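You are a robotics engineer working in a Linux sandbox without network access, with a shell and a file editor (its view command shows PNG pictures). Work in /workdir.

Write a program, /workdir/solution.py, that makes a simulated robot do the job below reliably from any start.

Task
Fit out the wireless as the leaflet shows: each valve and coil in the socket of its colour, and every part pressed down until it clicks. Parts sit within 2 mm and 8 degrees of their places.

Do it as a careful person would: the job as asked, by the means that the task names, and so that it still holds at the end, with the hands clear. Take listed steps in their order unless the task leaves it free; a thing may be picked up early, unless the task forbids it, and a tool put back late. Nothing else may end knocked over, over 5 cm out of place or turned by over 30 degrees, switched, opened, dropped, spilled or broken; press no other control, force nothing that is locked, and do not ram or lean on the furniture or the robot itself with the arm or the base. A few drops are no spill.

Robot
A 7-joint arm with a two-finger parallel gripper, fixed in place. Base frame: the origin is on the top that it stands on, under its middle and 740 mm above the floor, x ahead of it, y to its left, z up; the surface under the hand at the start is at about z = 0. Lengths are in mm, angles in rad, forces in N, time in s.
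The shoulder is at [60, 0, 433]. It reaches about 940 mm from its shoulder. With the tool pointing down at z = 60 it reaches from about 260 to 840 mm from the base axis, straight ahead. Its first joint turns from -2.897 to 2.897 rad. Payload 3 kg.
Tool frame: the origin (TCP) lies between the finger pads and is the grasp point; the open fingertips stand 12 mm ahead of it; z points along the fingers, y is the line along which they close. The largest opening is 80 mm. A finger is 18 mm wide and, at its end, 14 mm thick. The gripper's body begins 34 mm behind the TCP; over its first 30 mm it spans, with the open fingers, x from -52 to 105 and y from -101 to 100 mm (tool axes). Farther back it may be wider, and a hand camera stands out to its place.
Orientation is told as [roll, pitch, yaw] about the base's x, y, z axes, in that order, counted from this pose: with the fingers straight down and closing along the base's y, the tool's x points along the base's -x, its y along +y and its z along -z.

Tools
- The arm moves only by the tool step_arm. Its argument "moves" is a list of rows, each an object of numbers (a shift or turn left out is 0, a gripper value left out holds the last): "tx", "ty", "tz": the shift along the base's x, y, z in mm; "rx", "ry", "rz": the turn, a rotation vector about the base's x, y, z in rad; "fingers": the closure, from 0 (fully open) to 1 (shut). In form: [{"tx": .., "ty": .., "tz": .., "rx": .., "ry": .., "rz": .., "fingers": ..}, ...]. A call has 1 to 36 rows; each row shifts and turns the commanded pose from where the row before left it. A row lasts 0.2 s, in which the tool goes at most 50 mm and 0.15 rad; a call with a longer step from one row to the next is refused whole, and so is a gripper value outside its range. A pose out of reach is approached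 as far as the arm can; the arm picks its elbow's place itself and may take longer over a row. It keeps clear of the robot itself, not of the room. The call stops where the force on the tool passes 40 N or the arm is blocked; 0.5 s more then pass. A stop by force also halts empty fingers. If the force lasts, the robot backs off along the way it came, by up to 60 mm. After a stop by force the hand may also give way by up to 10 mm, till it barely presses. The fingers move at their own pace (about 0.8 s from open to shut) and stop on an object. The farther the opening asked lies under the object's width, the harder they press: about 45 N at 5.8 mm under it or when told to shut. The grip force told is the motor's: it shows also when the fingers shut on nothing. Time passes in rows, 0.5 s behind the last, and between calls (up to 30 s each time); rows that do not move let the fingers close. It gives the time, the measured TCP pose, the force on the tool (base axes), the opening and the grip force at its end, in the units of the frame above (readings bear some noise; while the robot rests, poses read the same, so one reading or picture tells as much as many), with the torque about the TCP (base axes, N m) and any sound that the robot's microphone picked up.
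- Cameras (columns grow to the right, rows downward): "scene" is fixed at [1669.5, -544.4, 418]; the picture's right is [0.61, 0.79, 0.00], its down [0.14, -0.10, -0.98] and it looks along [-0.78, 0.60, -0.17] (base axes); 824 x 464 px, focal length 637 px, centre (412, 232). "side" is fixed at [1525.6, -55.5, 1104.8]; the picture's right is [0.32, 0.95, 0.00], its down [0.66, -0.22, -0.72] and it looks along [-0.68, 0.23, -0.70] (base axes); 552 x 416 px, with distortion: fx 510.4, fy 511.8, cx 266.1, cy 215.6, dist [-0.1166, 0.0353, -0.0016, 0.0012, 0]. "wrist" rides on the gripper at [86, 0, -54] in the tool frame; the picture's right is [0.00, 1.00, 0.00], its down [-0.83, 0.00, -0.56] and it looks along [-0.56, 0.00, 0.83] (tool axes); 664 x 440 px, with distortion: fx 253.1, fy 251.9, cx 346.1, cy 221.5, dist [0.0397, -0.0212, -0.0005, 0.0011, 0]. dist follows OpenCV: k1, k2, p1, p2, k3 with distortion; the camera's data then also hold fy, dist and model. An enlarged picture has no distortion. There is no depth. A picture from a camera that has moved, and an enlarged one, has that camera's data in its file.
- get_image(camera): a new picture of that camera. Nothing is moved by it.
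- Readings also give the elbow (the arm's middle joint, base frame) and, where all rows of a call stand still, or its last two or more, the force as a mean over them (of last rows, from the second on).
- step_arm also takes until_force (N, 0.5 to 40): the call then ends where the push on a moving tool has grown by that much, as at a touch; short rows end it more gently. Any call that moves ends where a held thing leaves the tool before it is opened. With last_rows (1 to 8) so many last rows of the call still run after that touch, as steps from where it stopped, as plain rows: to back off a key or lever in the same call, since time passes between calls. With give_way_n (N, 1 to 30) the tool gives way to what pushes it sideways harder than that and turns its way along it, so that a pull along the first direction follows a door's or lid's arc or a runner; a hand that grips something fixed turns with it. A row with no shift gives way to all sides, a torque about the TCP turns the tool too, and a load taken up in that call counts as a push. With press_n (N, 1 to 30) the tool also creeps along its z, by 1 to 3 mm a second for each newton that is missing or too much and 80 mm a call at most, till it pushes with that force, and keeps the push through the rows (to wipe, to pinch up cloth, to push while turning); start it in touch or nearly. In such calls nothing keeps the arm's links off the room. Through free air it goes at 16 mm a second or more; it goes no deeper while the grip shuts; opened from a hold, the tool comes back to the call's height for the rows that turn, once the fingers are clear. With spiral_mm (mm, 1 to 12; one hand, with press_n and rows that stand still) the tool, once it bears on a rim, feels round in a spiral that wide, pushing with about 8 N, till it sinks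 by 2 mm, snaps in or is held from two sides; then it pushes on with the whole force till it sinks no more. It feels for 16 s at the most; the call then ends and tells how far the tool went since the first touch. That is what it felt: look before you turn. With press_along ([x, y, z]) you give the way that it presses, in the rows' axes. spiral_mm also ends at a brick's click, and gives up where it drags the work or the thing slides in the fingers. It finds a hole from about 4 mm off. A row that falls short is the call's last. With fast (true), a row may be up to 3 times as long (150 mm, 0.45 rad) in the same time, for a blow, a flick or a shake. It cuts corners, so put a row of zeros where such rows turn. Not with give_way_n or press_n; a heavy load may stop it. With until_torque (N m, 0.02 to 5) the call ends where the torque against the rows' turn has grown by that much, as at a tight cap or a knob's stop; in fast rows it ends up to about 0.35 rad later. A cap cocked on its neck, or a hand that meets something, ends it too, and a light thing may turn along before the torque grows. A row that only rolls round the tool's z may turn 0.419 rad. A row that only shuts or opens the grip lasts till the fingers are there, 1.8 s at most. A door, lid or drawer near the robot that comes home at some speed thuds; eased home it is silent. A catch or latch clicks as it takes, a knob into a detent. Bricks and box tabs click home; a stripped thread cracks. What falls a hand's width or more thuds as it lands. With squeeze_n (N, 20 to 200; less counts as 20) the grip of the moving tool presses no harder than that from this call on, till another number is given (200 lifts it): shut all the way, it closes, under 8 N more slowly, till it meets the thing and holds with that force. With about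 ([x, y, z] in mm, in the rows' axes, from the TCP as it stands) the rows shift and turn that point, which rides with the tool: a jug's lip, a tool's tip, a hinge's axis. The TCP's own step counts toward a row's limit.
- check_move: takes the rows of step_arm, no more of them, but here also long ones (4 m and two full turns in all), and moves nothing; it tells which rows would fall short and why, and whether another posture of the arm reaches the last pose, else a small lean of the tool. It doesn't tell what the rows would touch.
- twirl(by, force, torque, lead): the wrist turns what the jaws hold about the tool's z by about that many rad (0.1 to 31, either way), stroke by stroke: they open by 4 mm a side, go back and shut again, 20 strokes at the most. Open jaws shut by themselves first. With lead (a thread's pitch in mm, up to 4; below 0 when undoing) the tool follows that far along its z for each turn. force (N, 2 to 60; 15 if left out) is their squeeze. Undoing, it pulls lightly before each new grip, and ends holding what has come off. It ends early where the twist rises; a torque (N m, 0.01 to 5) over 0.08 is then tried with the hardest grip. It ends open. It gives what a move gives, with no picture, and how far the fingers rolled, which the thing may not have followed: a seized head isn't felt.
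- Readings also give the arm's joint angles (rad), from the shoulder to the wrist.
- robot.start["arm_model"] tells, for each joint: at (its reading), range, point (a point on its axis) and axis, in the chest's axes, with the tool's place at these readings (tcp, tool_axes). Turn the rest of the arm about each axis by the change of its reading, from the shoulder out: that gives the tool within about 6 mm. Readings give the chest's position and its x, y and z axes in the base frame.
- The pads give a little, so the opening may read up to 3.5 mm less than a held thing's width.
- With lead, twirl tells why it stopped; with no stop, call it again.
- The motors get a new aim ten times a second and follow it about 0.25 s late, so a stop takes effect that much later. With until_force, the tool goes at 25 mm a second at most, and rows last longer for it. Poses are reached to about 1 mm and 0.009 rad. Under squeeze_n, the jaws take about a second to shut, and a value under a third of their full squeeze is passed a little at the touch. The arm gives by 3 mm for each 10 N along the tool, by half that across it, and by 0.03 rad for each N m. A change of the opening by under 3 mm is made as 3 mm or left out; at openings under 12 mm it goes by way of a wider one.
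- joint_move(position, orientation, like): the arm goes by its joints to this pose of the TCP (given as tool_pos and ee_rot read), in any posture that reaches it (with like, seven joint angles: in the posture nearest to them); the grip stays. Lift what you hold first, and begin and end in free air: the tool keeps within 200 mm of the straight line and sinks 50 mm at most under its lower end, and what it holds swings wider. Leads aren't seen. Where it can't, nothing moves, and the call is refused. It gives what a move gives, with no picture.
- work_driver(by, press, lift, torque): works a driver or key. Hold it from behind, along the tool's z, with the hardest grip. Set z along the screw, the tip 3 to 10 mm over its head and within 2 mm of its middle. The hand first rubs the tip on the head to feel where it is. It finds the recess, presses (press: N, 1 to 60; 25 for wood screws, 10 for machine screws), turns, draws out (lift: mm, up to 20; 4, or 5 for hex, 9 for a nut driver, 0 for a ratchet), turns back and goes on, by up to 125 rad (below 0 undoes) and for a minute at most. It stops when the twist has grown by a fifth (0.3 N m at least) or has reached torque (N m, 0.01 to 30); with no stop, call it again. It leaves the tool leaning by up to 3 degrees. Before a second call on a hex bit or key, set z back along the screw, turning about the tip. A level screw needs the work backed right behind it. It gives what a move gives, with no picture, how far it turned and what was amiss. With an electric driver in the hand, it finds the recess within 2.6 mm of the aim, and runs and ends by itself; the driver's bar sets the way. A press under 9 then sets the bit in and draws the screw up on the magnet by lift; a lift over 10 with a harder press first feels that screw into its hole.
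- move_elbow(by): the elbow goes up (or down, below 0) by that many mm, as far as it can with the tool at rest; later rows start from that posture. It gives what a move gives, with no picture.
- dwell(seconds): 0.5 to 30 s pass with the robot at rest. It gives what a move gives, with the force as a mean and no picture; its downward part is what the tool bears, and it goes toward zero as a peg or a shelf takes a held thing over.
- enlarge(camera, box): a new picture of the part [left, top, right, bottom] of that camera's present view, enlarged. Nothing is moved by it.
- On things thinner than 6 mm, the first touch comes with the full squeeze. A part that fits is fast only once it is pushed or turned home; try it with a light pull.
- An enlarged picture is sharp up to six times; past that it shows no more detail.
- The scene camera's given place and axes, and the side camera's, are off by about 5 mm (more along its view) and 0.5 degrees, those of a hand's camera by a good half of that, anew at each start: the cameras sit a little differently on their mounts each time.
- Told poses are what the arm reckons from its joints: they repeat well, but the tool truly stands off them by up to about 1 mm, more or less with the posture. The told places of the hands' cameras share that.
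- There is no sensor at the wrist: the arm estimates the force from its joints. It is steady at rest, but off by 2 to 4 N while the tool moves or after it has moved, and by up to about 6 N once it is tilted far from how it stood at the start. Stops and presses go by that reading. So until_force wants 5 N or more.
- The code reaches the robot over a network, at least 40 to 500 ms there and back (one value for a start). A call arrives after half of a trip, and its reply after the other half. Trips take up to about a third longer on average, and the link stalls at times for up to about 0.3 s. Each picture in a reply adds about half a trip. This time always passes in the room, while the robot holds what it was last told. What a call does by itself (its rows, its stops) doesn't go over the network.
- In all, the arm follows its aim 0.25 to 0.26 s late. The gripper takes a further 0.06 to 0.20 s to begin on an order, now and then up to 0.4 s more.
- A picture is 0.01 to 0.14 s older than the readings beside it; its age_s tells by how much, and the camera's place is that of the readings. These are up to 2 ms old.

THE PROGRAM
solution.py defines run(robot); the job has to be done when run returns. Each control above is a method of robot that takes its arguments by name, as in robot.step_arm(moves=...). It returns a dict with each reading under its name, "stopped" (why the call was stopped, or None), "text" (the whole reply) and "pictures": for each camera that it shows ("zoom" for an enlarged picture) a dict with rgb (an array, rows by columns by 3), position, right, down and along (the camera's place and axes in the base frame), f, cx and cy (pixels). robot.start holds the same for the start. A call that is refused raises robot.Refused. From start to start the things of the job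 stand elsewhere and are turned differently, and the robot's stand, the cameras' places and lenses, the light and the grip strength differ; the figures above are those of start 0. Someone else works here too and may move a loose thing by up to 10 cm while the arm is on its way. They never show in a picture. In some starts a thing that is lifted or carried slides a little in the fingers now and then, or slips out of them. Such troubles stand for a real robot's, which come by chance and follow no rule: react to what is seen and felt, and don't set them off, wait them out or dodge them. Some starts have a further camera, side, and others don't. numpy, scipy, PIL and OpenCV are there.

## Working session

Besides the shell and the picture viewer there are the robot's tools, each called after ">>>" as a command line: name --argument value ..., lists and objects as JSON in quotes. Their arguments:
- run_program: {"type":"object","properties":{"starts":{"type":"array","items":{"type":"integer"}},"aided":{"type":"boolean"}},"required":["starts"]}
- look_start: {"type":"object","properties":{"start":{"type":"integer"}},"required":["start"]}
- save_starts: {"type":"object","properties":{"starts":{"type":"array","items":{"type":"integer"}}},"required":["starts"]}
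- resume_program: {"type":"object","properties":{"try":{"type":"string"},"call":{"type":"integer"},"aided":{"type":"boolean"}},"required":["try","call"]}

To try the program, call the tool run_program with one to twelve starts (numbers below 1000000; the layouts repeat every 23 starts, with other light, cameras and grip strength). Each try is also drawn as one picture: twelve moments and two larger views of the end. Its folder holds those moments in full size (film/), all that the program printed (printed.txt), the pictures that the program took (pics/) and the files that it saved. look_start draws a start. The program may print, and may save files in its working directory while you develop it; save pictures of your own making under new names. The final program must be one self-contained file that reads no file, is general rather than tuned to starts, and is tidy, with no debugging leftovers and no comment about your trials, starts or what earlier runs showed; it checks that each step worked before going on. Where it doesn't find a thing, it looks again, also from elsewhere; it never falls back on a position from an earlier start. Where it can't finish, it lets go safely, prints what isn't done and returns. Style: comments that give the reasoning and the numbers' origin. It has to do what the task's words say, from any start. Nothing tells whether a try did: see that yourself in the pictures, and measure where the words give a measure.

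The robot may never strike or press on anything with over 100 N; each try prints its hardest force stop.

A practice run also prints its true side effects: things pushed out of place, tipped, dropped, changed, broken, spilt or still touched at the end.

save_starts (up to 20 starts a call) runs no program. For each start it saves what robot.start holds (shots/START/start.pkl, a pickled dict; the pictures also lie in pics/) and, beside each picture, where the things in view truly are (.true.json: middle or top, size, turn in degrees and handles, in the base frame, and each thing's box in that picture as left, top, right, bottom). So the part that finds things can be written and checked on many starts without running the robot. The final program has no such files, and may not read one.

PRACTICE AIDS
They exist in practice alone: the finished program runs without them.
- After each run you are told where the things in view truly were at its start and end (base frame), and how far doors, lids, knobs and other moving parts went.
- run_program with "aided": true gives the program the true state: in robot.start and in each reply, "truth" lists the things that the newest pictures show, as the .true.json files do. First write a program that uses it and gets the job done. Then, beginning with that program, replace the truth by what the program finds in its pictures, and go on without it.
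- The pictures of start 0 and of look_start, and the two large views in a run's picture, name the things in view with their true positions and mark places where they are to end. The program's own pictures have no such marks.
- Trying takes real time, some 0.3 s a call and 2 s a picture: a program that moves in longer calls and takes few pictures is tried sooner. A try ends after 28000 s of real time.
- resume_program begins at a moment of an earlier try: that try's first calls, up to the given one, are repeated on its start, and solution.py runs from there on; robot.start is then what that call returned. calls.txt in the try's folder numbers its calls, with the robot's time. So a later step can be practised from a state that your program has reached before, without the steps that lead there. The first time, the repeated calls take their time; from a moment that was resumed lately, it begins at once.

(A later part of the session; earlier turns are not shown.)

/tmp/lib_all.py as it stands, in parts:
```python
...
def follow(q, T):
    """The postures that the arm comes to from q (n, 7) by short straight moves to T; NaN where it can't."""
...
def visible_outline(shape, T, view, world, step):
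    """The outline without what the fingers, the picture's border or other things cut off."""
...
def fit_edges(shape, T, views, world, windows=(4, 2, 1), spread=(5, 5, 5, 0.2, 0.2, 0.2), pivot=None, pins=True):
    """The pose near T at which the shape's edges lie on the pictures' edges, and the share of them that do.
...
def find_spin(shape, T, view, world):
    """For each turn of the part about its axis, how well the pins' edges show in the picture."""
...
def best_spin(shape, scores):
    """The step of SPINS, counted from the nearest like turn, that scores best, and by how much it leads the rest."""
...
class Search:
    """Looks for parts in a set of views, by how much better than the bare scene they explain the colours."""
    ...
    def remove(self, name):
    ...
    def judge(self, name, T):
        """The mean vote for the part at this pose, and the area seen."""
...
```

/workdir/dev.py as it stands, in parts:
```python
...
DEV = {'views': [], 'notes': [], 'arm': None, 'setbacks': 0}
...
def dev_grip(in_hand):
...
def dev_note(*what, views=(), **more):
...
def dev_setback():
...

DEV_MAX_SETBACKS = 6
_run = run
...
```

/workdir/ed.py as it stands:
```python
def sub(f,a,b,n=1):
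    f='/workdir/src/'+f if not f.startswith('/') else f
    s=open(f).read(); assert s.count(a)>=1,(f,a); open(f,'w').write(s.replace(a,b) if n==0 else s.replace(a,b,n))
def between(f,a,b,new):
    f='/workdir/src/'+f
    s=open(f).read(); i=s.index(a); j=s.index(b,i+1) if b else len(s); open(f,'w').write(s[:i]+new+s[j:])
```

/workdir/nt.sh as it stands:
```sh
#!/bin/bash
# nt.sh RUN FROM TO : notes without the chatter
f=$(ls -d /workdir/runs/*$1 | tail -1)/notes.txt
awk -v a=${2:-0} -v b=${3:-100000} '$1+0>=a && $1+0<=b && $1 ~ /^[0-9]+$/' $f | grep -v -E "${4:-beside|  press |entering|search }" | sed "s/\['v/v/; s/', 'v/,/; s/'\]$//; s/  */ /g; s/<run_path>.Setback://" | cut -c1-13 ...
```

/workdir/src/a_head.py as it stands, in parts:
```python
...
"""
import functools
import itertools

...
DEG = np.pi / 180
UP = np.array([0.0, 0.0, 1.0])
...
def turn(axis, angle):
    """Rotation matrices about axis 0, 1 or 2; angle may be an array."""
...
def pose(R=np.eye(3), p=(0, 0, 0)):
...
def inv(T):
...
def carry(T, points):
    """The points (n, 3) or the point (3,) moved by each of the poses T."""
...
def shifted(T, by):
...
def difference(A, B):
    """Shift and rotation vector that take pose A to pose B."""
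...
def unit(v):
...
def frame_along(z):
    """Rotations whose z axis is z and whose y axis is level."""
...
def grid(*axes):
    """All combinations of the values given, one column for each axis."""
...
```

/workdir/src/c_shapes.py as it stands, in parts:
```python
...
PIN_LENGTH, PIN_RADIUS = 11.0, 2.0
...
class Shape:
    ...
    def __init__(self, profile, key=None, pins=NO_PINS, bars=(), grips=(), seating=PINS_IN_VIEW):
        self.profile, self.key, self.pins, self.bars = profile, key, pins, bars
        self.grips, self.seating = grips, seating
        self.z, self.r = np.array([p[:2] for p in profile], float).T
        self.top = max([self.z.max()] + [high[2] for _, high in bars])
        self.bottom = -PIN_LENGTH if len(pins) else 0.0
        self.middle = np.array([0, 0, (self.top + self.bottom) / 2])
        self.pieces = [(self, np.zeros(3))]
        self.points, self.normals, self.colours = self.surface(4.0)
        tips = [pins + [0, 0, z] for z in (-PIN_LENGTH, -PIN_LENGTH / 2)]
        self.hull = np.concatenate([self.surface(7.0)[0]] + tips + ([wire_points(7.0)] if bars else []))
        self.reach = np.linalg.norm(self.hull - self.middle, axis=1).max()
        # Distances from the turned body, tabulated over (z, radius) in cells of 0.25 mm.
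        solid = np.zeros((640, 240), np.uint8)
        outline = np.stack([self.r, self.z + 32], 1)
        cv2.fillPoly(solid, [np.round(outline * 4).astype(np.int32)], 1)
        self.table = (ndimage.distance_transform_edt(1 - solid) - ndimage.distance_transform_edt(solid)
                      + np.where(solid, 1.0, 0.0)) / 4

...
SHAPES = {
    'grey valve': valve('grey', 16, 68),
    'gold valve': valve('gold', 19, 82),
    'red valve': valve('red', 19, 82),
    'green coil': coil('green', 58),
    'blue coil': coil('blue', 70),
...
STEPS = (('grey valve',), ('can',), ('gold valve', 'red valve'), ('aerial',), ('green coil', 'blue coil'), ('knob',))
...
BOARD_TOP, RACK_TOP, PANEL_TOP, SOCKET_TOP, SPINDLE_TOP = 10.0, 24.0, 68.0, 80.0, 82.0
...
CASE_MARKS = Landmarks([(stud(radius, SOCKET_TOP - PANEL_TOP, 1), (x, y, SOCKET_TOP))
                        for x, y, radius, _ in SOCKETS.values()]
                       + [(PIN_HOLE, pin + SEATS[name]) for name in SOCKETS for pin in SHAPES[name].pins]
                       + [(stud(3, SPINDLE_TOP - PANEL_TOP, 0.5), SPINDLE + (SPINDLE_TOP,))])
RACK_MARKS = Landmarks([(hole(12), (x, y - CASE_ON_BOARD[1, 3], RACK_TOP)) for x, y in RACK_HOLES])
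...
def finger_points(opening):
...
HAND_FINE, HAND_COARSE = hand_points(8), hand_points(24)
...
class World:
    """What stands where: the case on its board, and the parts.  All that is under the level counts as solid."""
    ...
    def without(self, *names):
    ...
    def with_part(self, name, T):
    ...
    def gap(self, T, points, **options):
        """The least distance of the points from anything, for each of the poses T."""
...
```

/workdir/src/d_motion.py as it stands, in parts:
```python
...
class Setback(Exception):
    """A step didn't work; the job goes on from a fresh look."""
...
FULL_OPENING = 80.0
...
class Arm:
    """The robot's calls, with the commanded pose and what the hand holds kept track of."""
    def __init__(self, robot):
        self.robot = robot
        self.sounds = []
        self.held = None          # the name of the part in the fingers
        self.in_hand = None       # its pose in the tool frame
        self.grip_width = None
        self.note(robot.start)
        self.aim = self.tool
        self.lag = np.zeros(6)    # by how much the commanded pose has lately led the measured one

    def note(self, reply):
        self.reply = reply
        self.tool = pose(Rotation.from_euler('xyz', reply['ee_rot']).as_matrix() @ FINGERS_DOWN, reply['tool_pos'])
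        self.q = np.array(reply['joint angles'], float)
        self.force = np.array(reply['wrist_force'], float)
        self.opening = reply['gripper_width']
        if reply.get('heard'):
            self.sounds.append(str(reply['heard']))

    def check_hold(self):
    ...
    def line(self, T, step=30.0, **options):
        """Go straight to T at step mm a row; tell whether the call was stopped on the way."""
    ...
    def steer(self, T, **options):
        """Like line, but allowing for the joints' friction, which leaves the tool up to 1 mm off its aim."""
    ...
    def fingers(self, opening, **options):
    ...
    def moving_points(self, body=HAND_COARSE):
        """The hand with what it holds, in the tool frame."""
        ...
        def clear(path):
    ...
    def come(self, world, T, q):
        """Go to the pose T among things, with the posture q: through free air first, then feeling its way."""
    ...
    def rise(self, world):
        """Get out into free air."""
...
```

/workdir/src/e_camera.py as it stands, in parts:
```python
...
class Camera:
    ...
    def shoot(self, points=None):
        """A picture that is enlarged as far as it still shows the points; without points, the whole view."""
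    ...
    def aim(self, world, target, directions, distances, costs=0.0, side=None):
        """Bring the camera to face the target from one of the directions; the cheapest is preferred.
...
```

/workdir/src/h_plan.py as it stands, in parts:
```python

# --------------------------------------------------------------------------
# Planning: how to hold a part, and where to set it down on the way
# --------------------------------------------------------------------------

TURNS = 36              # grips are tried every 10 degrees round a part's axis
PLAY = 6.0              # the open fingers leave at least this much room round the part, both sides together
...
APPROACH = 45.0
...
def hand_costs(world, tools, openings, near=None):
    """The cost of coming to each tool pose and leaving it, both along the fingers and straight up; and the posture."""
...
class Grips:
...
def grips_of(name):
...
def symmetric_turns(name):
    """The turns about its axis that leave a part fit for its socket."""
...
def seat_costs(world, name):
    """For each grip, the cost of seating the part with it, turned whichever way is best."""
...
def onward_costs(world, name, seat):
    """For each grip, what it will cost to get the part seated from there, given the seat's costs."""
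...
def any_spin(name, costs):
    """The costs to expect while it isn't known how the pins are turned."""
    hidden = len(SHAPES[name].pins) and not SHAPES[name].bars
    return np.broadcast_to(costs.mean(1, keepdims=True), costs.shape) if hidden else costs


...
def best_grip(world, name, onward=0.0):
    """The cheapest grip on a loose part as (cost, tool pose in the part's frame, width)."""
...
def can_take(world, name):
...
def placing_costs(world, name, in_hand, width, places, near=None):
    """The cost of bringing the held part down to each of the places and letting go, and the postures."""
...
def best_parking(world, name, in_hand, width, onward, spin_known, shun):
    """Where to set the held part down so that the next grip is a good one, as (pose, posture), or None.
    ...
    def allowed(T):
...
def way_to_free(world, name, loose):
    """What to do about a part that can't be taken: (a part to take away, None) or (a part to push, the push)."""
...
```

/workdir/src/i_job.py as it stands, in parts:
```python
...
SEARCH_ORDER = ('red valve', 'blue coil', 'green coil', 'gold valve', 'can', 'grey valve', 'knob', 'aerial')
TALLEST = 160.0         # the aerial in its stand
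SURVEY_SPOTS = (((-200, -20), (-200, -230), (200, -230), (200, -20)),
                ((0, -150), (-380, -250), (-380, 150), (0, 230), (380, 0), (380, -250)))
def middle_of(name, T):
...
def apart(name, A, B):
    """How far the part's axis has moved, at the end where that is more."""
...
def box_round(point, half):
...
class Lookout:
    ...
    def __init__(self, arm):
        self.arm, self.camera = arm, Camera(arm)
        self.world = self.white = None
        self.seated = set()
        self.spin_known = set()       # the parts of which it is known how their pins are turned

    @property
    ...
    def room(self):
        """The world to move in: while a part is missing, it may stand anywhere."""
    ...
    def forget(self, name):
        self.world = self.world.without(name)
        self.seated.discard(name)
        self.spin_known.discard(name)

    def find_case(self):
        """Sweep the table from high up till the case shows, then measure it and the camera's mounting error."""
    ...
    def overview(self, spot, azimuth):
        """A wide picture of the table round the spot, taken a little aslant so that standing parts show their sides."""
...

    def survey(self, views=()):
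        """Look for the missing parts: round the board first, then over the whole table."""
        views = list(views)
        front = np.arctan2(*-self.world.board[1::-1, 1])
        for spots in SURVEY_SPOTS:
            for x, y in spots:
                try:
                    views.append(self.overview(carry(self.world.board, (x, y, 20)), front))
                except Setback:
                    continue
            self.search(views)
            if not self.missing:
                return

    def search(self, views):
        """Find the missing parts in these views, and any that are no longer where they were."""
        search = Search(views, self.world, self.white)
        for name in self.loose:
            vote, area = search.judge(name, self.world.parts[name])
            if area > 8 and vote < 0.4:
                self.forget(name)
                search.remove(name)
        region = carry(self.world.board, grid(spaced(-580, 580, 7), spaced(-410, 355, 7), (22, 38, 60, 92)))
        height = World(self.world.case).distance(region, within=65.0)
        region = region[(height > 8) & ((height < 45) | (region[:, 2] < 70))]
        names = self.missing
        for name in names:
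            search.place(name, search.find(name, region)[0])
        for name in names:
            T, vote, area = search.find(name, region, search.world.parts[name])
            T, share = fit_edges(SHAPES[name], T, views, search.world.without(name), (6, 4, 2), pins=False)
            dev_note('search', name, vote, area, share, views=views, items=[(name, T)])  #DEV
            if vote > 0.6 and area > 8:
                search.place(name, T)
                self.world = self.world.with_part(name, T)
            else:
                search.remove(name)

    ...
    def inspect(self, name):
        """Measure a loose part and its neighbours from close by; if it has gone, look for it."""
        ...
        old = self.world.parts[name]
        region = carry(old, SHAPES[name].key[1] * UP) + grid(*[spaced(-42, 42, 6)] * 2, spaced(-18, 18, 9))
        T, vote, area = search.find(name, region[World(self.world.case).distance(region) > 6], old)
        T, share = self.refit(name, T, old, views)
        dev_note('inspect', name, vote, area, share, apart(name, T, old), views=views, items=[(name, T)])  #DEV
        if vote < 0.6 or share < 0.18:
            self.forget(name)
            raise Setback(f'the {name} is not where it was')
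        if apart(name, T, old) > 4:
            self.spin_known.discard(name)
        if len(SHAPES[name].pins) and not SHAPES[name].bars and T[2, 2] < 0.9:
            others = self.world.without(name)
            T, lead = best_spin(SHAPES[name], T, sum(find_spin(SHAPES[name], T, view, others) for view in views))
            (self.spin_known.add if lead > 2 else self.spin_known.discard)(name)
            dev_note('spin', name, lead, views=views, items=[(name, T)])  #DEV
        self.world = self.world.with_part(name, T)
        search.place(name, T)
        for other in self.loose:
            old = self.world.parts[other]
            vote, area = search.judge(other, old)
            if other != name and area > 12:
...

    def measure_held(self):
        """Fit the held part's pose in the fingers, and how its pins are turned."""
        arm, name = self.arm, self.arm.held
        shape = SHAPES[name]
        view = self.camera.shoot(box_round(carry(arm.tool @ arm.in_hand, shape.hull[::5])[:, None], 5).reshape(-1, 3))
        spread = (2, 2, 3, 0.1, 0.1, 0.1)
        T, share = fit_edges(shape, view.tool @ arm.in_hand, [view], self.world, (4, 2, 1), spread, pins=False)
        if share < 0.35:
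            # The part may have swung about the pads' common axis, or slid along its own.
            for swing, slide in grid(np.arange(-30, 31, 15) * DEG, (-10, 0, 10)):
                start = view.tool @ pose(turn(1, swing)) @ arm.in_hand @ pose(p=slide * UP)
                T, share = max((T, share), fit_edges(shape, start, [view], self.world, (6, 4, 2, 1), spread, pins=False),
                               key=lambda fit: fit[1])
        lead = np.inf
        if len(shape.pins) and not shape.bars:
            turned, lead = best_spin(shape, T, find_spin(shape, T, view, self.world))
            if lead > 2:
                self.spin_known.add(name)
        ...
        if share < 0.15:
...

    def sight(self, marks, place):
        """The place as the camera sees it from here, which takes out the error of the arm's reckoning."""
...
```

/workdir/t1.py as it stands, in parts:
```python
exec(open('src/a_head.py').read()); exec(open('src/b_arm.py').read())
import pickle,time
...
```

```bash
cd /workdir; cp -r src /tmp/src_before_rework; cat > /tmp/e.py <<'E'
from ed import *
s=open('/workdir/src/i_job.py').read()
k=s.index('\n\n# --------------------------------------------------------------------------\n# The job')
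open('/workdir/src/i_look.py','w').write(s[:k]); import os; os.remove('/workdir/src/i_job.py')
f='i_look.py'
sub(f,"""        self.spin_known = set()       # the parts of which it is known how their pins are turned
""","""        self.spins = {}               # for a part whose pins have been seen, the evidence for each of the SPINS
        self.surveys = 0
""")
sub(f,"""        self.spin_known.discard(name)

    def find_case""",'''        self.spins.pop(name, None)

    def spin_known(self, name):
        return name in self.spins and best_spin(SHAPES[name], self.spins[name])[1] > SURE_SPIN

    def weigh_spin(self, name, T, views):
        """Add these views to the evidence of how the pins are turned; return the pose turned to suit it."""
        shape, others = SHAPES[name], self.world.without(name)
        scores = self.spins.get(name, 0) + sum(find_spin(shape, T, view, others) for view in views)
        dev_note('  spin', name, *best_spin(shape, scores - self.spins.get(name, 0)), 'all', *best_spin(shape, scores))  #DEV
        best = best_spin(shape, scores)[0]
        self.spins[name] = np.roll(scores, -best)
        return T @ pose(turn(2, SPINS[best]))

    def loosen_spin(self, name):
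        """Closing or opening fingers may roll the part by a few degrees."""
        known = self.spin_known(name)
        self.spins.pop(name, None)
        if known:
            period = 2 * np.pi / len(SHAPES[name].pins)
            self.spins[name] = 1.5 * SURE_SPIN * np.exp(-0.5 * (((SPINS + period / 2) % period - period / 2) / (7 * DEG)) ** 2)

    def find_case''')
sub(f,"TALLEST = 160.0 ","SURE_SPIN = 6.0         # a lead in the pins' score that clutter behind them doesn't bring about\nTALLEST = 160.0 ")
between(f,"    def survey(self","    def search(self",'''    def survey(self, views=()):
        """Look for the missing parts: round the board first, then over the whole table; each time from a new side."""
        views = list(views)
        side = np.arctan2(*-self.world.board[1::-1, 1]) + self.surveys * 100 * DEG
        self.surveys += 1
        for spots in SURVEY_SPOTS:
            for x, y in spots:
                with contextlib.suppress(Setback):
                    views.append(self.overview(carry(self.world.board, (x, y, 20)), side))
            self.search(views)
            if not self.missing:
                return

''')
between(f,"        if apart(name, T, old) > 4:","        self.world = self.world.with_part(name, T)\n        search.place(name, T)\n        for other","""        if apart(name, T, old) > 4:
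            self.spins.pop(name, None)
        if SHAPES[name].hides_spin and T[2, 2] < 0.9:
            T = self.weigh_spin(name, T, views)
""")
between(f,"    def measure_held","    def sight",'''    def picture_of(self, points, border):
        return self.camera.shoot(box_round(points[:, None], border).reshape(-1, 3))

    def measure_held(self):
        """Fit the held part's pose in the fingers; tell whether it is seen well enough to be seated."""
        arm, name = self.arm, self.arm.held
        shape, old = SHAPES[name], arm.tool @ arm.in_hand
        whole = self.picture_of(carry(old, shape.hull[::5]), 6)

        def fit(start, windows):
            return fit_edges(shape, start, [whole], self.world, windows, (2, 2, 3, 0.1, 0.1, 0.1), pins=False)

        T, share = fit(old, (2, 1))
        # The part may have swung about the pads' common axis, or slid along its own.  That is believed
        # only if it fits clearly better, since an edge of the background may line up with the part's.
        slips = grid(np.arange(-30, 31, 15) * DEG, (-10, 0, 10)) if share < 0.35 else [(0, 0)]
        slid = max((fit(arm.tool @ pose(turn(1, swing)) @ arm.in_hand @ pose(p=slide * UP), (6, 4, 2, 1))
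                    for swing, slide in slips), key=lambda found: found[1])
        T, share = slid if slid[1] > share + 0.05 else (T, share)
        if share < 0.15:
            dev_note('held NOT SEEN', name, share, views=[whole], items=[(name, T)])  #DEV
            return False
        foot = self.picture_of(carry(T, shape.hull[shape.hull[:, 2] < 22]), 3)
        pins_show = visible_outline(shape, T, foot, self.world, 1.5)[2].sum() > 8
        if shape.hides_spin and pins_show:
            T = self.weigh_spin(name, T, [foot])
        T = fit_edges(shape, T, [whole, foot], self.world, (1.2, 0.8), (1, 1, 1, 0.03, 0.03, 0.05),
                      pins=self.spin_known(name))[0]
        dev_note('held', name, share, pins_show, apart(name, T, old), dev_grip(inv(arm.tool) @ T), views=[whole, foot], items=[(name, T)])  #DEV
        arm.in_hand = inv(whole.tool) @ T
        return pins_show or not shape.hides_spin

''')
s=open('/workdir/src/'+f).read()
s+='''
    def check_seats(self, names, views):
        """Make sure that these parts stand on their seats; one that doesn't is loose or missing again."""
        search = Search(views, self.world, self.white)
        for name in names:
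            seat = self.world.parts[name]
            T, share = fit_edges(SHAPES[name], seat, views, self.world.without(name), (4, 2, 1),
                                 (1, 1, 2, 0.03, 0.03, 0.03), pins=False)
            vote, area = search.judge(name, seat)
            dev_note('check', name, share, vote, area, middle_of(name, T) - middle_of(name, seat), views=views, items=[(name, T)])  #DEV
            if area > 8 and vote < 0.2 and share < 0.15:
                self.forget(name)
                raise Setback(f'the {name} is not on its seat')
            if share > 0.3 and np.linalg.norm(middle_of(name, T) - middle_of(name, seat)) > 4:
                self.seated.discard(name)
                self.world = self.world.with_part(name, T)
                raise Setback(f'the {name} stands off its seat')
'''
open('/workdir/src/'+f,'w').write(s)
sub('a_head.py',"import functools\n","import contextlib\nimport functools\n")
sub('c_shapes.py',"        self.pieces = [(self, np.zeros(3))]\n","        self.pieces = [(self, np.zeros(3))]\n        self.hides_spin = len(pins) > 0 and not bars      # only the pins tell how it is turned\n")
sub('h_plan.py',"""    hidden = len(SHAPES[name].pins) and not SHAPES[name].bars
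    return np.broadcast_to(costs.mean(1, keepdims=True), costs.shape) if hidden else costs""","""    return np.broadcast_to(costs.mean(1, keepdims=True), costs.shape) if SHAPES[name].hides_spin else costs""")
sub('d_motion.py',"        self.sounds = []\n","        self.clicked = False\n")
sub('d_motion.py',"""        if reply.get('heard'):
            self.sounds.append(str(reply['heard']))
""","""        self.listen(reply)

    def listen(self, reply):
        self.clicked |= any(sound in str(reply.get('heard')) for sound in ('snap', 'click'))
""")
sub('e_camera.py',"""        if reply.get('heard'):
            self.arm.sounds.append(str(reply['heard']))
""","        self.arm.listen(reply)\n")
E
python /tmp/e.py
cat > src/j_job.py <<'E'


# --------------------------------------------------------------------------
# The job
# --------------------------------------------------------------------------

SQUEEZE = 40.0
TOUCH = 8.0             # the force's reading wanders by up to 4 N while the arm moves
PRESS_STEP = 2.2        # adds about 7 N, since the arm gives by 3 mm for each 10 N
HARDEST_PUSH = 38.0     # under the 40 N at which the robot stops and backs off
# How far above its seat a part first meets what it goes onto: the valve's top, the spindle; else its pins' length.
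ENTRY = {'can': SOCKET_TOP + SHAPES['grey valve'].top - PANEL_TOP, 'knob': SPINDLE_TOP - PANEL_TOP}
# Pins find their holes from about 1.2 mm and 6 degrees off.  These are the places to try in turn: along the
# camera's line of sight, where one camera is least sure, across it, and turned by so many degrees.
PECKS = ((0, 0, 0), (1.3, 0, 0), (-1.3, 0, 0), (0, 1.2, 0), (0, -1.2, 0), (0, 0, 6), (0, 0, -6), (2.6, 0, 0),
         (-2.6, 0, 0), (1.3, 1.2, 0), (1.3, -1.2, 0), (-1.3, 1.2, 0), (-1.3, -1.2, 0), (0, 2.4, 0), (0, -2.4, 0))
FINGER_MARKS = np.array([(0, 20, 0), (0, -20, 0), (0, 0, -35)])


class Job(Lookout):

    def __init__(self, robot):
        super().__init__(Arm(robot))
        self.failed_grips = []        # tool poses at which a part could not be taken
        self.failed_holds = []        # (part, tilt of the fingers) with which it would not go in

    # ---- taking and letting go

    def take(self, name, grip, width):
        """Pick the part up with this grip."""
        arm, shape = self.arm, SHAPES[name]
        T, others = self.world.parts[name], self.world.without(name)
        self.failed_grips.append(T @ grip)        # until it proves otherwise
        # Open as wide as the neighbours allow: that forgives more.
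        openings = np.minimum(width + np.array([PLAY, 10, 14, 20]), FULL_OPENING)
        costs, q = hand_costs(others, np.tile(T @ grip, (len(openings), 1, 1)), openings, arm.q)
        k = (costs - 0.05 * openings).argmin()
        before = T @ grip @ pose(p=-APPROACH * UP)
        if not np.isfinite(costs[k]):
            raise Setback(f'no room to take the {name}')
        arm.fingers(openings[k])
        arm.come(self.world, before, follow(q[k:k + 1], before)[0])
        # A last look, since the part may have been moved while the arm was on its way.
        view = self.picture_of(carry(T, shape.hull[::5]), 12)
        seen, share = fit_edges(shape, T, [view], others, (4, 2, 1.2), (1, 1, 1, 0.03, 0.03, 0.03), pins=False)
        vote, area = Search([view], self.world, self.white).judge(name, seen)
        dev_note('before', name, openings[k], share, vote, area, seen[:3, 3] - T[:3, 3], apart(name, T, seen), views=[view], items=[(name, seen)])  #DEV
        if share < (0.15 if vote > 0.2 else 0.35) or apart(name, T, seen) > 4:
            raise Setback(f'the {name} is not where it was')
        tool = shifted(T @ grip, (seen @ grip - T @ grip)[:3, 3])

        def give_up(why):
            arm.held, self.world = None, others.with_part(name, seen)
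            arm.fingers(openings[k])
            arm.line(before, step=15)
            return Setback(f'{why} the {name}')

        arm.steer(tool @ pose(p=-12 * UP), until_force=TOUCH) or arm.steer(tool, until_force=TOUCH)
        dev_note('  at grip', *difference(tool, arm.tool), arm.force)  #DEV
        if np.linalg.norm(arm.tool[:3, 3] - tool[:3, 3]) > 3:
            raise give_up('the hand met something at')
        arm.fingers(0, squeeze_n=SQUEEZE)
        dev_note('  gripped', arm.opening, width, arm.force, arm.reply['grip_force'])  #DEV
        if abs(arm.opening + 1 - width) > 4:
            raise give_up('the fingers missed')
        arm.held, arm.grip_width, self.world = name, arm.opening, others
        self.loosen_spin(name)
        # The pads have centred the part between them.
        arm.in_hand = inv(arm.tool) @ seen
        arm.in_hand = shifted(arm.in_hand, -carry(arm.in_hand, grip[2, 3] * UP) * [0, 1, 0])
        down = arm.aim
        if arm.line(shifted(down, 25 * UP), until_force=15) and arm.tool[2, 3] < down[2, 3] + 20:
            arm.line(down, until_force=TOUCH)
            raise give_up('something holds down')
        self.failed_grips.pop()
        arm.rise(self.world)

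    def let_go(self):
        """Open the fingers as far as there is room, and draw them back off the part."""
        arm, name = self.arm, self.arm.held
        T, arm.held = arm.tool @ arm.in_hand, None
        openings = np.minimum(arm.grip_width + 1 + np.array([20, 14, 10, PLAY]), FULL_OPENING)
        gaps = np.array([self.world.gap(arm.tool, finger_points(opening)) for opening in openings])
        self.world = self.world.with_part(name, T)
        self.loosen_spin(name)
        arm.fingers(openings[np.argmax(gaps >= min(4, gaps[-1] - 0.5))])
        back = arm.aim @ pose(p=-np.array([10, 20, 30, APPROACH])[:, None] * UP)
        arm.line(back[np.argmax(np.r_[self.world.without(name).gap(back[1:], arm.moving_points()) < 1, True])], step=12)

    # ---- putting a held part in its place

    def has_room(self, place):
        """Whether the hand, as it now holds the part, is clear of everything with the part at this place."""
        return self.world.gap(place @ inv(self.arm.in_hand), np.concatenate(
            [HAND_FINE, finger_points(self.arm.grip_width + PLAY - 1)])) > 0.5

    def hover(self, place, q, height):
        """Bring the held part to this height over the place and measure it anew; tell whether the plan still holds."""
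        arm, planned = self.arm, self.arm.in_hand
        T = shifted(place @ inv(planned), height * UP)
        arm.come(self.world, T, follow(q[None], T)[0])
        self.measure_held()
        change = np.linalg.norm(carry(inv(planned), HAND_COARSE) - carry(inv(arm.in_hand), HAND_COARSE), axis=1).max()
        return change < 20 and self.has_room(place)

    def offset(self, place):
        """Where the held part's lower end is, seen from the place."""
        arm = self.arm
        return carry(arm.tool @ arm.in_hand, SHAPES[arm.held].bottom * UP) - carry(place, SHAPES[arm.held].bottom * UP)

    def lower(self, place, entry):
        """Lower the held part onto the place till it touches, most exactly at the entry height; return the height left."""
        arm = self.arm

        def go(height):
            return arm.steer(shifted(place @ inv(arm.in_hand), height * UP), until_force=TOUCH)

        heights = [entry + extra for extra in (7, 4, 2.5) if entry + extra < self.offset(place)[2] - 1]
        if not any(go(height) for height in heights):
            for height in entry + np.array([2, 1.5, 1.2, 1]):
                if np.linalg.norm(self.offset(place)[:2]) < 0.45 or go(height):
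                    break
            dev_note('  entering', self.offset(place), difference(place, arm.tool @ arm.in_hand)[1] / DEG)  #DEV
            go(-3.0)
        dev_note('  touched', self.offset(place), arm.force)  #DEV
        return self.offset(place)[2]

    def feel_in(self, place, entry):
        """Lower the part; while it lands on the rim, try again a little to the side.  Return where it went in, or None."""
        arm = self.arm
        along = unit((place[:3, 3] - (arm.tool @ self.camera.mount)[:3, 3]) * [1, 1, 0])
        for a, b, spin in PECKS:
            there = shifted(place, a * along + b * np.cross(UP, along)) @ pose(turn(2, spin * DEG))
            if spin and not (len(SHAPES[arm.held].pins) and self.has_room(there)):
                continue
            left = self.lower(there, entry)
            if left < entry - 3:
                dev_note('in', arm.held, (a, b, spin), ((self.offset(place) * [1, 1, 0]) @ frame_along(along))[:0:-1], arm.clicked)  #DEV
                return there
            arm.line(shifted(arm.aim, (max(entry - left, 0) + 7) * UP))
            if left > entry + 5:
                break         # it isn't the rim that is in the way
        return None

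    def press(self, want):
        """Press straight down through the tool pose want until a click is heard, or as hard as is allowed.

        Under load the arm gives sideways as well, which would tilt the part by 2 degrees; so each step steers back.
        """
        arm = self.arm

        def lean_on(deeper):
            shift, twist = difference(arm.tool, want)
            stopped = arm.line(pose(Rotation.from_rotvec(0.7 * twist).as_matrix() @ arm.aim[:3, :3],
                                    arm.aim[:3, 3] + 1.3 * shift * [1, 1, 0] - deeper * UP))
            dev_note('  press', arm.tool[:3, 3] - want[:3, 3], arm.force, arm.clicked, aim=arm.aim, tool=arm.tool, force=arm.force, torque=arm.reply['torque'])  #DEV
            return stopped

        for _ in range(14):
            spare = 1 - np.linalg.norm(arm.force) / HARDEST_PUSH
            if arm.clicked or spare < 0.05 or lean_on(min(PRESS_STEP, 11 * spare)):
                break
        # The click comes about 1 mm before the part sits flat.
        for _ in range(2):
            if arm.clicked and (arm.force[2] < 14 or np.linalg.norm(arm.tool[:2, 3] - want[:2, 3]) > 0.6):
                lean_on(1.5 * (arm.force[2] < 14))
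        # Take the load off, or the arm springs down as the fingers open.
        arm.line(shifted(arm.tool, -0.8 * UP))

    def thumb(self, name):
        """Press on the top of a part that stands on its seat, with shut fingers."""
        arm = self.arm
        yaw, lean = grid(np.arange(0, 360, 30), (0, 20)).T * DEG
        top = carry(self.world.parts[name], SHAPES[name].top * UP)
        tools = pose(turn(2, yaw) @ turn(1, lean) @ FINGERS_DOWN, top) @ pose(p=(0, 0, -12))
        costs, q = hand_costs(self.world.without(name), tools, np.zeros(len(tools)), arm.q)
        k = (costs + 3 * lean).argmin()
        if np.isfinite(costs[k]):
            arm.rise(self.world)
            arm.fingers(0)
            arm.come(self.world, shifted(tools[k], 14 * UP), q[k])
            arm.line(shifted(tools[k], -3 * UP), until_force=TOUCH)
            self.press(arm.tool)
            arm.line(shifted(arm.aim, 20 * UP))
            arm.fingers(FULL_OPENING)

    def seat(self, name, place, q):
        """Put the held part on its seat and press it home; False if it has to be planned anew."""
        arm, entry = self.arm, ENTRY.get(name, PIN_LENGTH)
        if not self.hover(place, q, entry + 18):
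            return False
        if name == 'can':
            # The valve leaves 7 mm all round; it is the socket that has to be met exactly.
            entry = SOCKET_TOP - PANEL_TOP
            if arm.steer(shifted(place @ inv(arm.in_hand), (entry + 18) * UP), until_force=TOUCH):
                raise Setback('the can does not go over the valve')
        arm.clicked = False
        there = self.feel_in(self.sight(CASE_MARKS, place), entry)
        if there is None:
            self.failed_holds.append((name, np.arctan2(-arm.in_hand[0, 2], -arm.in_hand[2, 2]) / DEG))
            raise Setback(f'the {name} does not go in')
        # The holes have by now put the pins in their true place.
        self.press(shifted(there, self.offset(there) * [1, 1, 0]) @ inv(arm.in_hand))
        dev_note('pressed', name, arm.clicked, self.offset(there), arm.force)  #DEV
        self.let_go()
        if not arm.clicked:
            self.thumb(name)
        if not arm.clicked:
            raise Setback(f'the {name} did not click')
        self.world = self.world.with_part(name, pose(there[:3, :3], self.world.seat(name)[:3, 3]))
        self.seated.add(name)
        self.check_seats([name], [self.picture_of(carry(self.world.parts[name], SHAPES[name].hull[::5]), 10)])
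        return True

    def park(self, name, onward, shun=()):
        """Set the held part down where it can be taken better; False if that has to be planned anew."""
        arm = self.arm
        found = best_parking(self.world, name, arm.in_hand, arm.grip_width + 1, onward, self.spin_known(name), shun)
        if found is None:
            raise Setback(f'no place to set the {name} down')
        place, q = found
        dev_note('park', name, carry(inv(self.world.board), place[:3, 3]), place[:3, 2])  #DEV
        if not self.hover(place, q, 25):
            return False
        if abs(place[2, 3] - RACK_TOP) < 3 and place[2, 2] > 0.99:
            place = self.sight(RACK_MARKS, place)
            x = place[:3, :3].T @ (arm.tool @ arm.in_hand)[:3, 0]
            if self.feel_in(place @ pose(turn(2, np.arctan2(x[1], x[0]))), PIN_LENGTH) is None:
                raise Setback(f'the {name} does not go into the rack')
            arm.line(shifted(arm.tool, -0.3 * UP))
            self.let_go()
        else:
            arm.line(shifted(place @ inv(arm.in_hand), 12 * UP), until_force=TOUCH)
            self.set_down()
        return True

    def set_down(self):
        """Lower the held part gently onto whatever is under it, and let go."""
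        arm = self.arm
        self.spins.pop(arm.held, None)
        lowest = carry(arm.tool, arm.moving_points())[:, 2].min()
        arm.line(shifted(arm.aim, -(lowest + 5) * UP), until_force=6)
        arm.line(shifted(arm.tool, -0.3 * UP))
        self.let_go()

    # ---- choosing what to do

    def push(self, name, start, q, stroke):
        """Slide the part along with shut fingers, a stretch at a time."""
        arm = self.arm
        dev_note('push', name, carry(inv(self.world.board), start[:3, 3]), stroke @ self.world.board[:3, :3])  #DEV
        stroke = stroke * min(1, 130 / np.linalg.norm(stroke))
        arm.fingers(0)
        arm.come(self.world, start, q)
        begin = arm.tool[:3, 3]
        arm.line(shifted(start, stroke), until_force=12)
        gone = arm.tool[:3, 3] - begin
        dev_note('pushed', np.linalg.norm(gone), arm.force)  #DEV
        self.world = self.world.with_part(name, shifted(self.world.parts[name], gone - 6 * unit(gone)))
        self.spins.pop(name, None)
        arm.line(shifted(arm.tool, -4 * unit(stroke)))
        arm.rise(self.world.without(name))

    def at_its_turn(self, name):
        """The world as it will be when the part's turn comes, if the others of its step go first."""
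        step = next(k for k, names in enumerate(STEPS) if name in names)
        earlier = [n for names in STEPS[:step + 1] for n in names if n != name and n not in self.seated]
        return World(self.world.case, {**{n: self.world.seat(n) for n in earlier},
                                       **{n: T for n, T in self.world.parts.items() if n in self.seated or n == name}})

    def choose_grip(self, name, to_seat):
        """The best grip on a loose part, its width, and the onward costs of all grips; what has failed costs more."""
        grips = grips_of(name)
        future = self.world if to_seat else self.at_its_turn(name)
        seat = seat_costs(future, name)
        for tilt in (tilt for part, tilt in self.failed_holds if part == name):
            seat = seat + 4 * np.exp(-((grips.tilt[:, None] - tilt) / 12) ** 2)
        onward = onward_costs(future.without(name), name, seat)
        costs = onward if self.spin_known(name) else any_spin(name, onward)
        marks = carry(self.world.parts[name] @ grips.tools, FINGER_MARKS)
        for failed in self.failed_grips:
            unlike = np.linalg.norm(marks - carry(failed, FINGER_MARKS), axis=-1).max(-1)
            costs = costs + 6 * np.exp(-(unlike / 25) ** 2)
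        cost, grip, width = best_grip(self.world, name, costs)
        dev_note('grip', name, cost, dev_grip(inv(grip)), width)  #DEV
        if not np.isfinite(cost):
            raise Setback(f'no grip on the {name}')
        return grip, width, onward

    def move(self, name, to_seat, shun=()):
        """One pick and place: onto the seat if that is wanted and the grip allows it, else to a better place."""
        arm = self.arm
        grip, width, onward = self.choose_grip(name, to_seat)
        self.take(name, grip, width)
        to_seat &= self.measure_held()
        for _ in range(5):
            places = self.world.seat(name) @ symmetric_turns(name)
            costs, q = placing_costs(self.world, name, arm.in_hand, arm.grip_width + 1, places, arm.q)
            dev_note('  seat costs', costs.min())  #DEV
            if to_seat and np.isfinite(costs.min()):
                done = self.seat(name, places[costs.argmin()], q[costs.argmin()])
            else:
                done = self.park(name, onward, shun)
            arm.rise(self.world)
            if done:
                return
        raise Setback(f'the {name} keeps sliding in the fingers')

    def advance(self, name, to_seat):
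        """Do the next thing toward getting the part seated, or only out into the open."""
        self.arm.fingers(FULL_OPENING)
        self.inspect(name)
        if can_take(self.world, name):
            return self.move(name, to_seat)
        other, push = way_to_free(self.world, name, self.loose)
        if other != name:
            self.inspect(other)
            other, push = way_to_free(self.world, name, self.loose)
        if push:
            self.push(other, *push)
        else:
            self.move(other, False, [self.world.parts[name][:3, 3]])

    def recover(self):
        """After a setback: set down what is held, and get the hand into free air."""
        arm = self.arm
        for _ in range(4):
            with contextlib.suppress(Setback):
                arm.rise(self.world)
                if not arm.held:
                    return arm.fingers(FULL_OPENING)
                self.measure_held()
                self.park(arm.held, np.zeros(grips_of(arm.held).cost.shape))
        with contextlib.suppress(Setback):
            if arm.held:
                self.set_down()
            arm.rise(self.world)

    @property
    def waiting(self):
        return [name for step in STEPS for name in step if name not in self.seated]

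    def next_step(self):
        """Work on the part whose turn it is; False if that isn't to be found."""
        due = [name for name in next(step for step in STEPS if self.waiting[0] in step)
               if name in self.loose]
        if not due:
            return False
        # A part that the seated ones would hem in has to come out while there is still room.
        hemmed = [name for name in self.waiting if name in self.loose and name != due[0]
                  and not np.isfinite(best_grip(self.at_its_turn(name), name)[0])]
        dev_note('== next', due[0], hemmed)  #DEV
        self.advance(*((hemmed[0], False) if hemmed else (due[0], True)))
        return True

    def last_look(self):
        """Look the finished wireless over from the front and the back, which also leaves the hand well clear."""
        middle = carry(self.world.case, 100 * UP)
        views = [self.overview(middle, np.arctan2(*side * self.world.case[1::-1, 1])) for side in (1, -1)]
        self.check_seats(self.seated - {'grey valve'}, views)        # that one is under the can

    def work(self):
        self.survey(self.find_case())
        in_vain = 0
        for _ in range(70):
            try:
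                if not self.waiting:
                    return self.last_look()
                # A part that isn't seen may be hidden by another: go on as far as possible, and then look again.
                missing = len(self.missing)
                if missing and in_vain < 1 or not self.next_step():
                    self.survey()
                    in_vain = in_vain + 1 if len(self.missing) >= missing else 0
                if in_vain > 3:
                    return print('Not found:', ', '.join(self.missing))
            except Setback as setback:
                print('Setback:', setback)
                dev_setback()  #DEV
                self.recover()
                in_vain = 0


def run(robot):
    job = Job(robot)
    try:
        job.work()
    except (Setback, robot.Refused) as trouble:
        print('Giving up:', trouble)
    finally:
        if job.waiting and job.world:
            job.recover()
        print('Not fitted: ' + ', '.join(job.waiting) if job.waiting else 'All parts are seated and have clicked.')
E
sed -i 's/DEV_MAX_SETBACKS = 6/DEV_MAX_SETBACKS = 8/' dev.py; python build.py; python -m pyflakes solution.py 2>&1 | head
```

```text
2299 lines
python3.13: No module named pyflakes
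```

>>> run_program --starts '[2,10,1]' --aided true

```text
start 2: the program ran to its end; ended at 1020 s after 725 calls; force stops 0; side effects: none; picture: runs/014_start2/film.png
truly, at the start (base frame, mm): grey radio valve middle [381.0, -383.0, 26.0], turned 90.0 degrees; gold radio valve middle [282.0, -440.0, 19.0], turned -157.0 degrees; red radio valve middle [640.0, -345.0, 60.0], turned 0.0 degrees; green tuning coil middle [628.0, -436.0, 19.0], turned -175.0 degrees; blue tuning coil middle [471.0, -393.0, 29.0], turned 79.0 degrees; frame aerial middle [786.0, -271.0, 20.0], turned -145.0 degrees; screening can middle [211.0, -228.0, 35.0], turned 116.0 degrees; tuning knob middle [245.0, -145.0, 24.0], turned 0.0 degrees; wireless case middle [480.0, -175.0, 46.0], turned 0.0 degrees; beige work board middle [480.0, -240.0, 12.0], turned 0.0 degrees
truly, at the end (base frame, mm): grey radio valve middle [382.0, -137.0, 109.0], turned 90.0 degrees; gold radio valve middle [452.0, -137.0, 116.0], turned -1.0 degrees; red radio valve middle [518.0, -138.0, 116.0], turned 89.0 degrees; green tuning coil middle [381.0, -215.0, 104.0], turned 179.0 degrees; blue tuning coil middle [451.0, -215.0, 110.0], turned -1.0 degrees; frame aerial middle [585.0, -138.0, 142.0], turned 179.0 degrees; screening can middle [382.0, -137.0, 115.0], turned 38.0 degrees; tuning knob middle [549.0, -216.0, 82.0], turned 169.0 degrees; wireless case middle [480.0, -176.0, 46.0], turned 0.0 degrees; beige work board middle [480.0, -240.0, 12.0], turned 0.0 degrees; wireless leaflet middle [850.0, 25.0, 133.0], turned 0.0 degrees
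Setback: the knob is not where it was
Setback: the knob is not where it was
Setback: a move was refused (it found no way there; nothing moved)
Setback: the knob does not go in
Setback: the knob stands off its seat
Setback: something holds down the knob
Setback: something holds down the knob
Setback: something holds down the knob
Setback: something holds down the knob
Not fitted: knob
"solution.py", line 2225, in work
    dev_setback()  #DEV
    ~~~~~~~~~~~^^
  File "solution.py", line 2274, in dev_setback
    raise RuntimeError('too many setbacks')
RuntimeError: too many setbacks

seated 7 setbacks 9 sim 1020 real 1084 cpu 130 views 130

start 10: the program ran to its end; ended at 735 s after 515 calls; force stops 0; side effects: none; picture: runs/014_start10/film.png
truly, at the start (base frame, mm): grey radio valve middle [226.0, -392.0, 26.0], turned -179.0 degrees; gold radio valve middle [202.0, -310.0, 29.0], turned 67.0 degrees; red radio valve middle [715.0, -358.0, 29.0], turned -42.0 degrees; green tuning coil middle [346.0, -423.0, 19.0], turned 0.0 degrees; blue tuning coil middle [537.0, -445.0, 19.0], turned -45.0 degrees; frame aerial middle [437.0, -266.0, 63.0], turned -2.0 degrees; screening can middle [194.0, -238.0, 35.0], turned 80.0 degrees; tuning knob middle [280.0, -236.0, 24.0], turned 126.0 degrees; wireless case middle [480.0, -175.0, 46.0], turned 0.0 degrees; beige work board middle [480.0, -240.0, 12.0], turned 0.0 degrees
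truly, at the end (base frame, mm): grey radio valve middle [382.0, -137.0, 109.0], turned -90.0 degrees; gold radio valve middle [453.0, -137.0, 116.0], turned 0.0 degrees; red radio valve middle [519.0, -137.0, 116.0], turned -90.0 degrees; green tuning coil middle [382.0, -215.0, 104.0], turned 0.0 degrees; blue tuning coil middle [452.0, -215.0, 110.0], turned 0.0 degrees; frame aerial middle [585.0, -137.0, 142.0], turned 0.0 degrees; screening can middle [382.0, -137.0, 115.0], turned -127.0 degrees; tuning knob middle [550.0, -215.0, 82.0], turned -111.0 degrees; wireless case middle [480.0, -175.0, 46.0], turned 0.0 degrees; beige work board middle [480.0, -240.0, 12.0], turned 0.0 degrees
Setback: the green coil is not where it was
All parts are seated and have clicked.
seated 8 setbacks 1 sim 734 real 829 cpu 99 views 97

start 1: the program ran to its end; ended at 1378 s after 931 calls; force stops 0; side effects: none; picture: runs/014_start1/film.png
truly, at the start (base frame, mm): grey radio valve middle [388.0, -330.0, 16.0], turned -99.0 degrees; gold radio valve middle [421.0, -174.0, 29.0], turned 91.0 degrees; red radio valve middle [651.0, -226.0, 29.0], turned -36.0 degrees; green tuning coil middle [329.0, -187.0, 29.0], turned 74.0 degrees; blue tuning coil middle [549.0, -327.0, 23.0], turned -115.0 degrees; frame aerial middle [675.0, -160.0, 86.0], turned 0.0 degrees; screening can middle [260.0, -132.0, 36.0], turned 6.0 degrees; tuning knob middle [236.0, -57.0, 24.0], turned 149.0 degrees; wireless case middle [430.0, -75.0, 46.0], turned 0.0 degrees; beige work board middle [430.0, -140.0, 12.0], turned 0.0 degrees
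truly, at the end (base frame, mm): grey radio valve middle [332.0, -37.0, 109.0], turned 89.0 degrees; gold radio valve middle [403.0, -37.0, 117.0], turned -180.0 degrees; red radio valve middle [468.0, -38.0, 116.0], turned 0.0 degrees; green tuning coil middle [332.0, -115.0, 104.0], turned 180.0 degrees; blue tuning coil middle [402.0, -115.0, 110.0], turned 0.0 degrees; frame aerial middle [535.0, -38.0, 142.0], turned -179.0 degrees; screening can middle [332.0, -37.0, 115.0], turned 12.0 degrees; tuning knob middle [500.0, -116.0, 82.0], turned 105.0 degrees; wireless case middle [430.0, -75.0, 46.0], turned 0.0 degrees; beige work board middle [430.0, -140.0, 12.0], turned 0.0 degrees
Setback: no free way for the arm
Setback: the knob is not where it was
Setback: the knob is not where it was
Setback: a move was refused (it found no way there; nothing moved)
Setback: the gold valve left the fingers
Setback: the knob stands off its seat
Setback: something holds down the knob
Setback: something holds down the knob
All parts are seated and have clicked.
seated 8 setbacks 8 sim 1378 real 1441 cpu 300 views 176
```

```bash
cd /workdir; ./nt.sh 014_start2 0 2000 "beside|entering|search |  spin|at grip|gripped|seat costs" | awk '/== next knob/{f=1} f' | head -90
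```

```text
200 t622 == next knob [] 
201 t633 inspect knob 1.90 39.68 0.55 0.26 v87,88
202 t633 grip knob 1.03 h24 a10 t-110 27.00 
203 t643 before knob 47.00 0.02 -2.34 19.30 [0.64 0.39 1.04] 1.28 v89
204 t643 !! SETBACK  the knob is not where it was 
205 t646 == next knob [] 
206 t655 inspect knob 1.23 40.87 0.22 67.04 v90,91
207 t655 grip knob 1.97 h24 a10 t-120 27.00 
208 t668 before knob 41.00 0.13 1.01 18.67 [ 0.15 -0.74 0.04] 0.75 v92
209 t668 !! SETBACK  the knob is not where it was 
210 t672 == next knob [] 
211 t686 inspect knob 1.24 40.66 0.54 6.11 v93,94
212 t686 grip knob 3.31 h23 a40 t170 27.00 
213 t706 !! SETBACK  a move was refused (it found no way there; nothing moved) 
214 t708 == next knob [] 
215 t728 inspect knob 1.81 34.30 0.40 2.37 v95,96
216 t728 grip knob 4.61 h27 a-20 t70 27.00 
217 t748 before knob 47.00 0.66 2.01 21.12 [-1.09 -0.02 0.57] 1.78 v97
220 t757 held knob 0.50 False 4.00 h24 a-29 t69 v98,99
222 t772 held knob 0.55 False 0.63 h24 a-29 t69 v100,101
223 t772 sight 0.56 [ 0.12 0.09 -0.19] v102
225 t779 touched [ 0.31 -0.01 12.57] [ 0.4 -0.3 0.6] 
227 t783 touched [-0.4 -0.05 12.73] [ 0.5 -0.5 1.7] 
229 t787 touched [ 0.27 0.07 17.36] [ 0.9 -1. -1.1] 
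231 t792 touched [-1.26 -0.18 11.57] [-3.5 -1.6 0.9] 
233 t799 touched [ 0.44 -0.16 12.34] [2.3 2.1 2.2] 
235 t807 touched [-0.52 -1.5 12.02] [-1.3 -2. 1.9] 
237 t815 touched [ 0.68 -0.79 16.86] [ 0.3 -0.9 1.1] 
238 t818 touched [-1.88 2.73 16.4 ] [-1. -1.8 1.1] 
239 t820 touched [-1.66 3.83 16.42] [-0.7 0.1 -0.4] 
240 t822 touched [-1.83 2.06 16.72] [-0.5 -0.5 0.7] 
241 t825 touched [-1.87 2.58 16.4 ] [-0.3 -1.7 2.5] 
242 t827 touched [-3.06 3.03 16.52] [-1.2 -0.4 2.9] 
243 t830 touched [-1.88 3.04 15.91] [ 1.1 -2. 2.3] 
244 t831 !! SETBACK  the knob does not go in 
245 t832 held knob 0.47 False 4.78 h18 a-29 t69 v103,104
246 t832 park knob [-200. -260. 0.] [0. 0. 1.] 
247 t841 held knob 0.43 False 0.72 h19 a-29 t69 v105,106
248 t850 == next knob [] 
249 t858 inspect knob 2.09 40.50 0.51 9.69 v107,108
250 t858 grip knob 0.54 h24 a20 t180 27.00 
251 t865 before knob 47.00 0.48 1.80 17.73 [-0.13 -0.07 -0. ] 0.15 v109
254 t872 held knob 0.36 False 0.84 h25 a20 t-180 v110,111
256 t877 held knob 0.48 False 1.43 h25 a20 t-180 v112,113
257 t877 sight 0.40 [0.2 0.05 0.07] v114
259 t883 touched [ 0.85 -0.54 3.26] [-1.4 -1.2 2.2] 
260 t883 in knob (0, 0, 0) [-0.9 -0.45] False 
261 t884 press [-0.25 0.15 3.17] [-1.4 -1.7 5.2] False 
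262 t885 press [0.25 0.05 3.07] [-4.3 1.2 12.3] False 
263 t886 press [0.15 0.05 2.97] [-4. 2.4 18.8] False 
264 t886 press [0.15 0.25 1.77] [-5.9 3.8 22.3] True 
265 t888 pressed knob True [ 0.95 -0.25 1.87] [-1.5 -0.2 3.9] 
266 t890 check knob 0.44 1.13 17.79 [ 1.06 -0.87 1.75] v115
267 t903 check red valve 0.32 -0.03 35.13 [ 0.28 -0.05 1.89] v116,117
268 t903 check can 0.27 1.78 42.03 [0.6 0.08 0.68] v116,117
269 t903 check gold valve 0.37 0.12 34.94 [0.58 0.05 2.65] v116,117
270 t903 check blue coil 0.24 1.50 39.09 [0.54 0.14 0.7 ] v116,117
271 t903 check green coil 0.22 1.15 39.06 [-0.14 0.18 -1.65] v116,117
272 t903 check knob 0.39 1.98 43.99 [-0.47 0.08 6.04] v116,117
273 t903 !! SETBACK  the knob stands off its seat 
274 t905 == next knob [] 
275 t912 inspect knob 1.16 39.33 0.43 4.51 v118,119
276 t912 grip knob 0.55 h24 a20 t180 27.00 
277 t917 before knob 47.00 0.43 0.98 18.69 [-0.16 -0.42 -0.8 ] 2.47 v120
280 t928 !! SETBACK  something holds down the knob 
281 t929 == next knob [] 
282 t936 inspect knob 0.97 39.22 0.42 2.65 v121,122
283 t936 grip knob 3.87 h22 a55 t160 27.00 
284 t944 before knob 47.00 0.31 1.86 2.43 [-0.4 -0.28 0.45] 1.23 v123
287 t954 !! SETBACK  something holds down the knob 
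288 t956 == next knob [] 
289 t963 inspect knob 1.11 38.87 0.44 2.05 v124,125
290 t963 grip knob 4.35 h23 a-50 t-20 27.00 
291 t973 before knob 47.00 0.78 2.47 20.90 [-0.06 0.71 -0.26] 0.76 v126
294 t984 !! SETBACK  something holds down the knob 
295 t985 == next knob [] 
296 t993 inspect knob 1.16 39.33 0.40 1.26 v127,128
297 t993 grip knob 6.31 h27 a10 t110 27.00 
298 t1007 before knob 47.00 0.55 0.86 19.48 [-1.19 0.52 -0.01] 1.87 v129
301 t1017 !! SETBACK  something holds down the knob 
302 t1020 !! CRASH se (due[0], True)))
```

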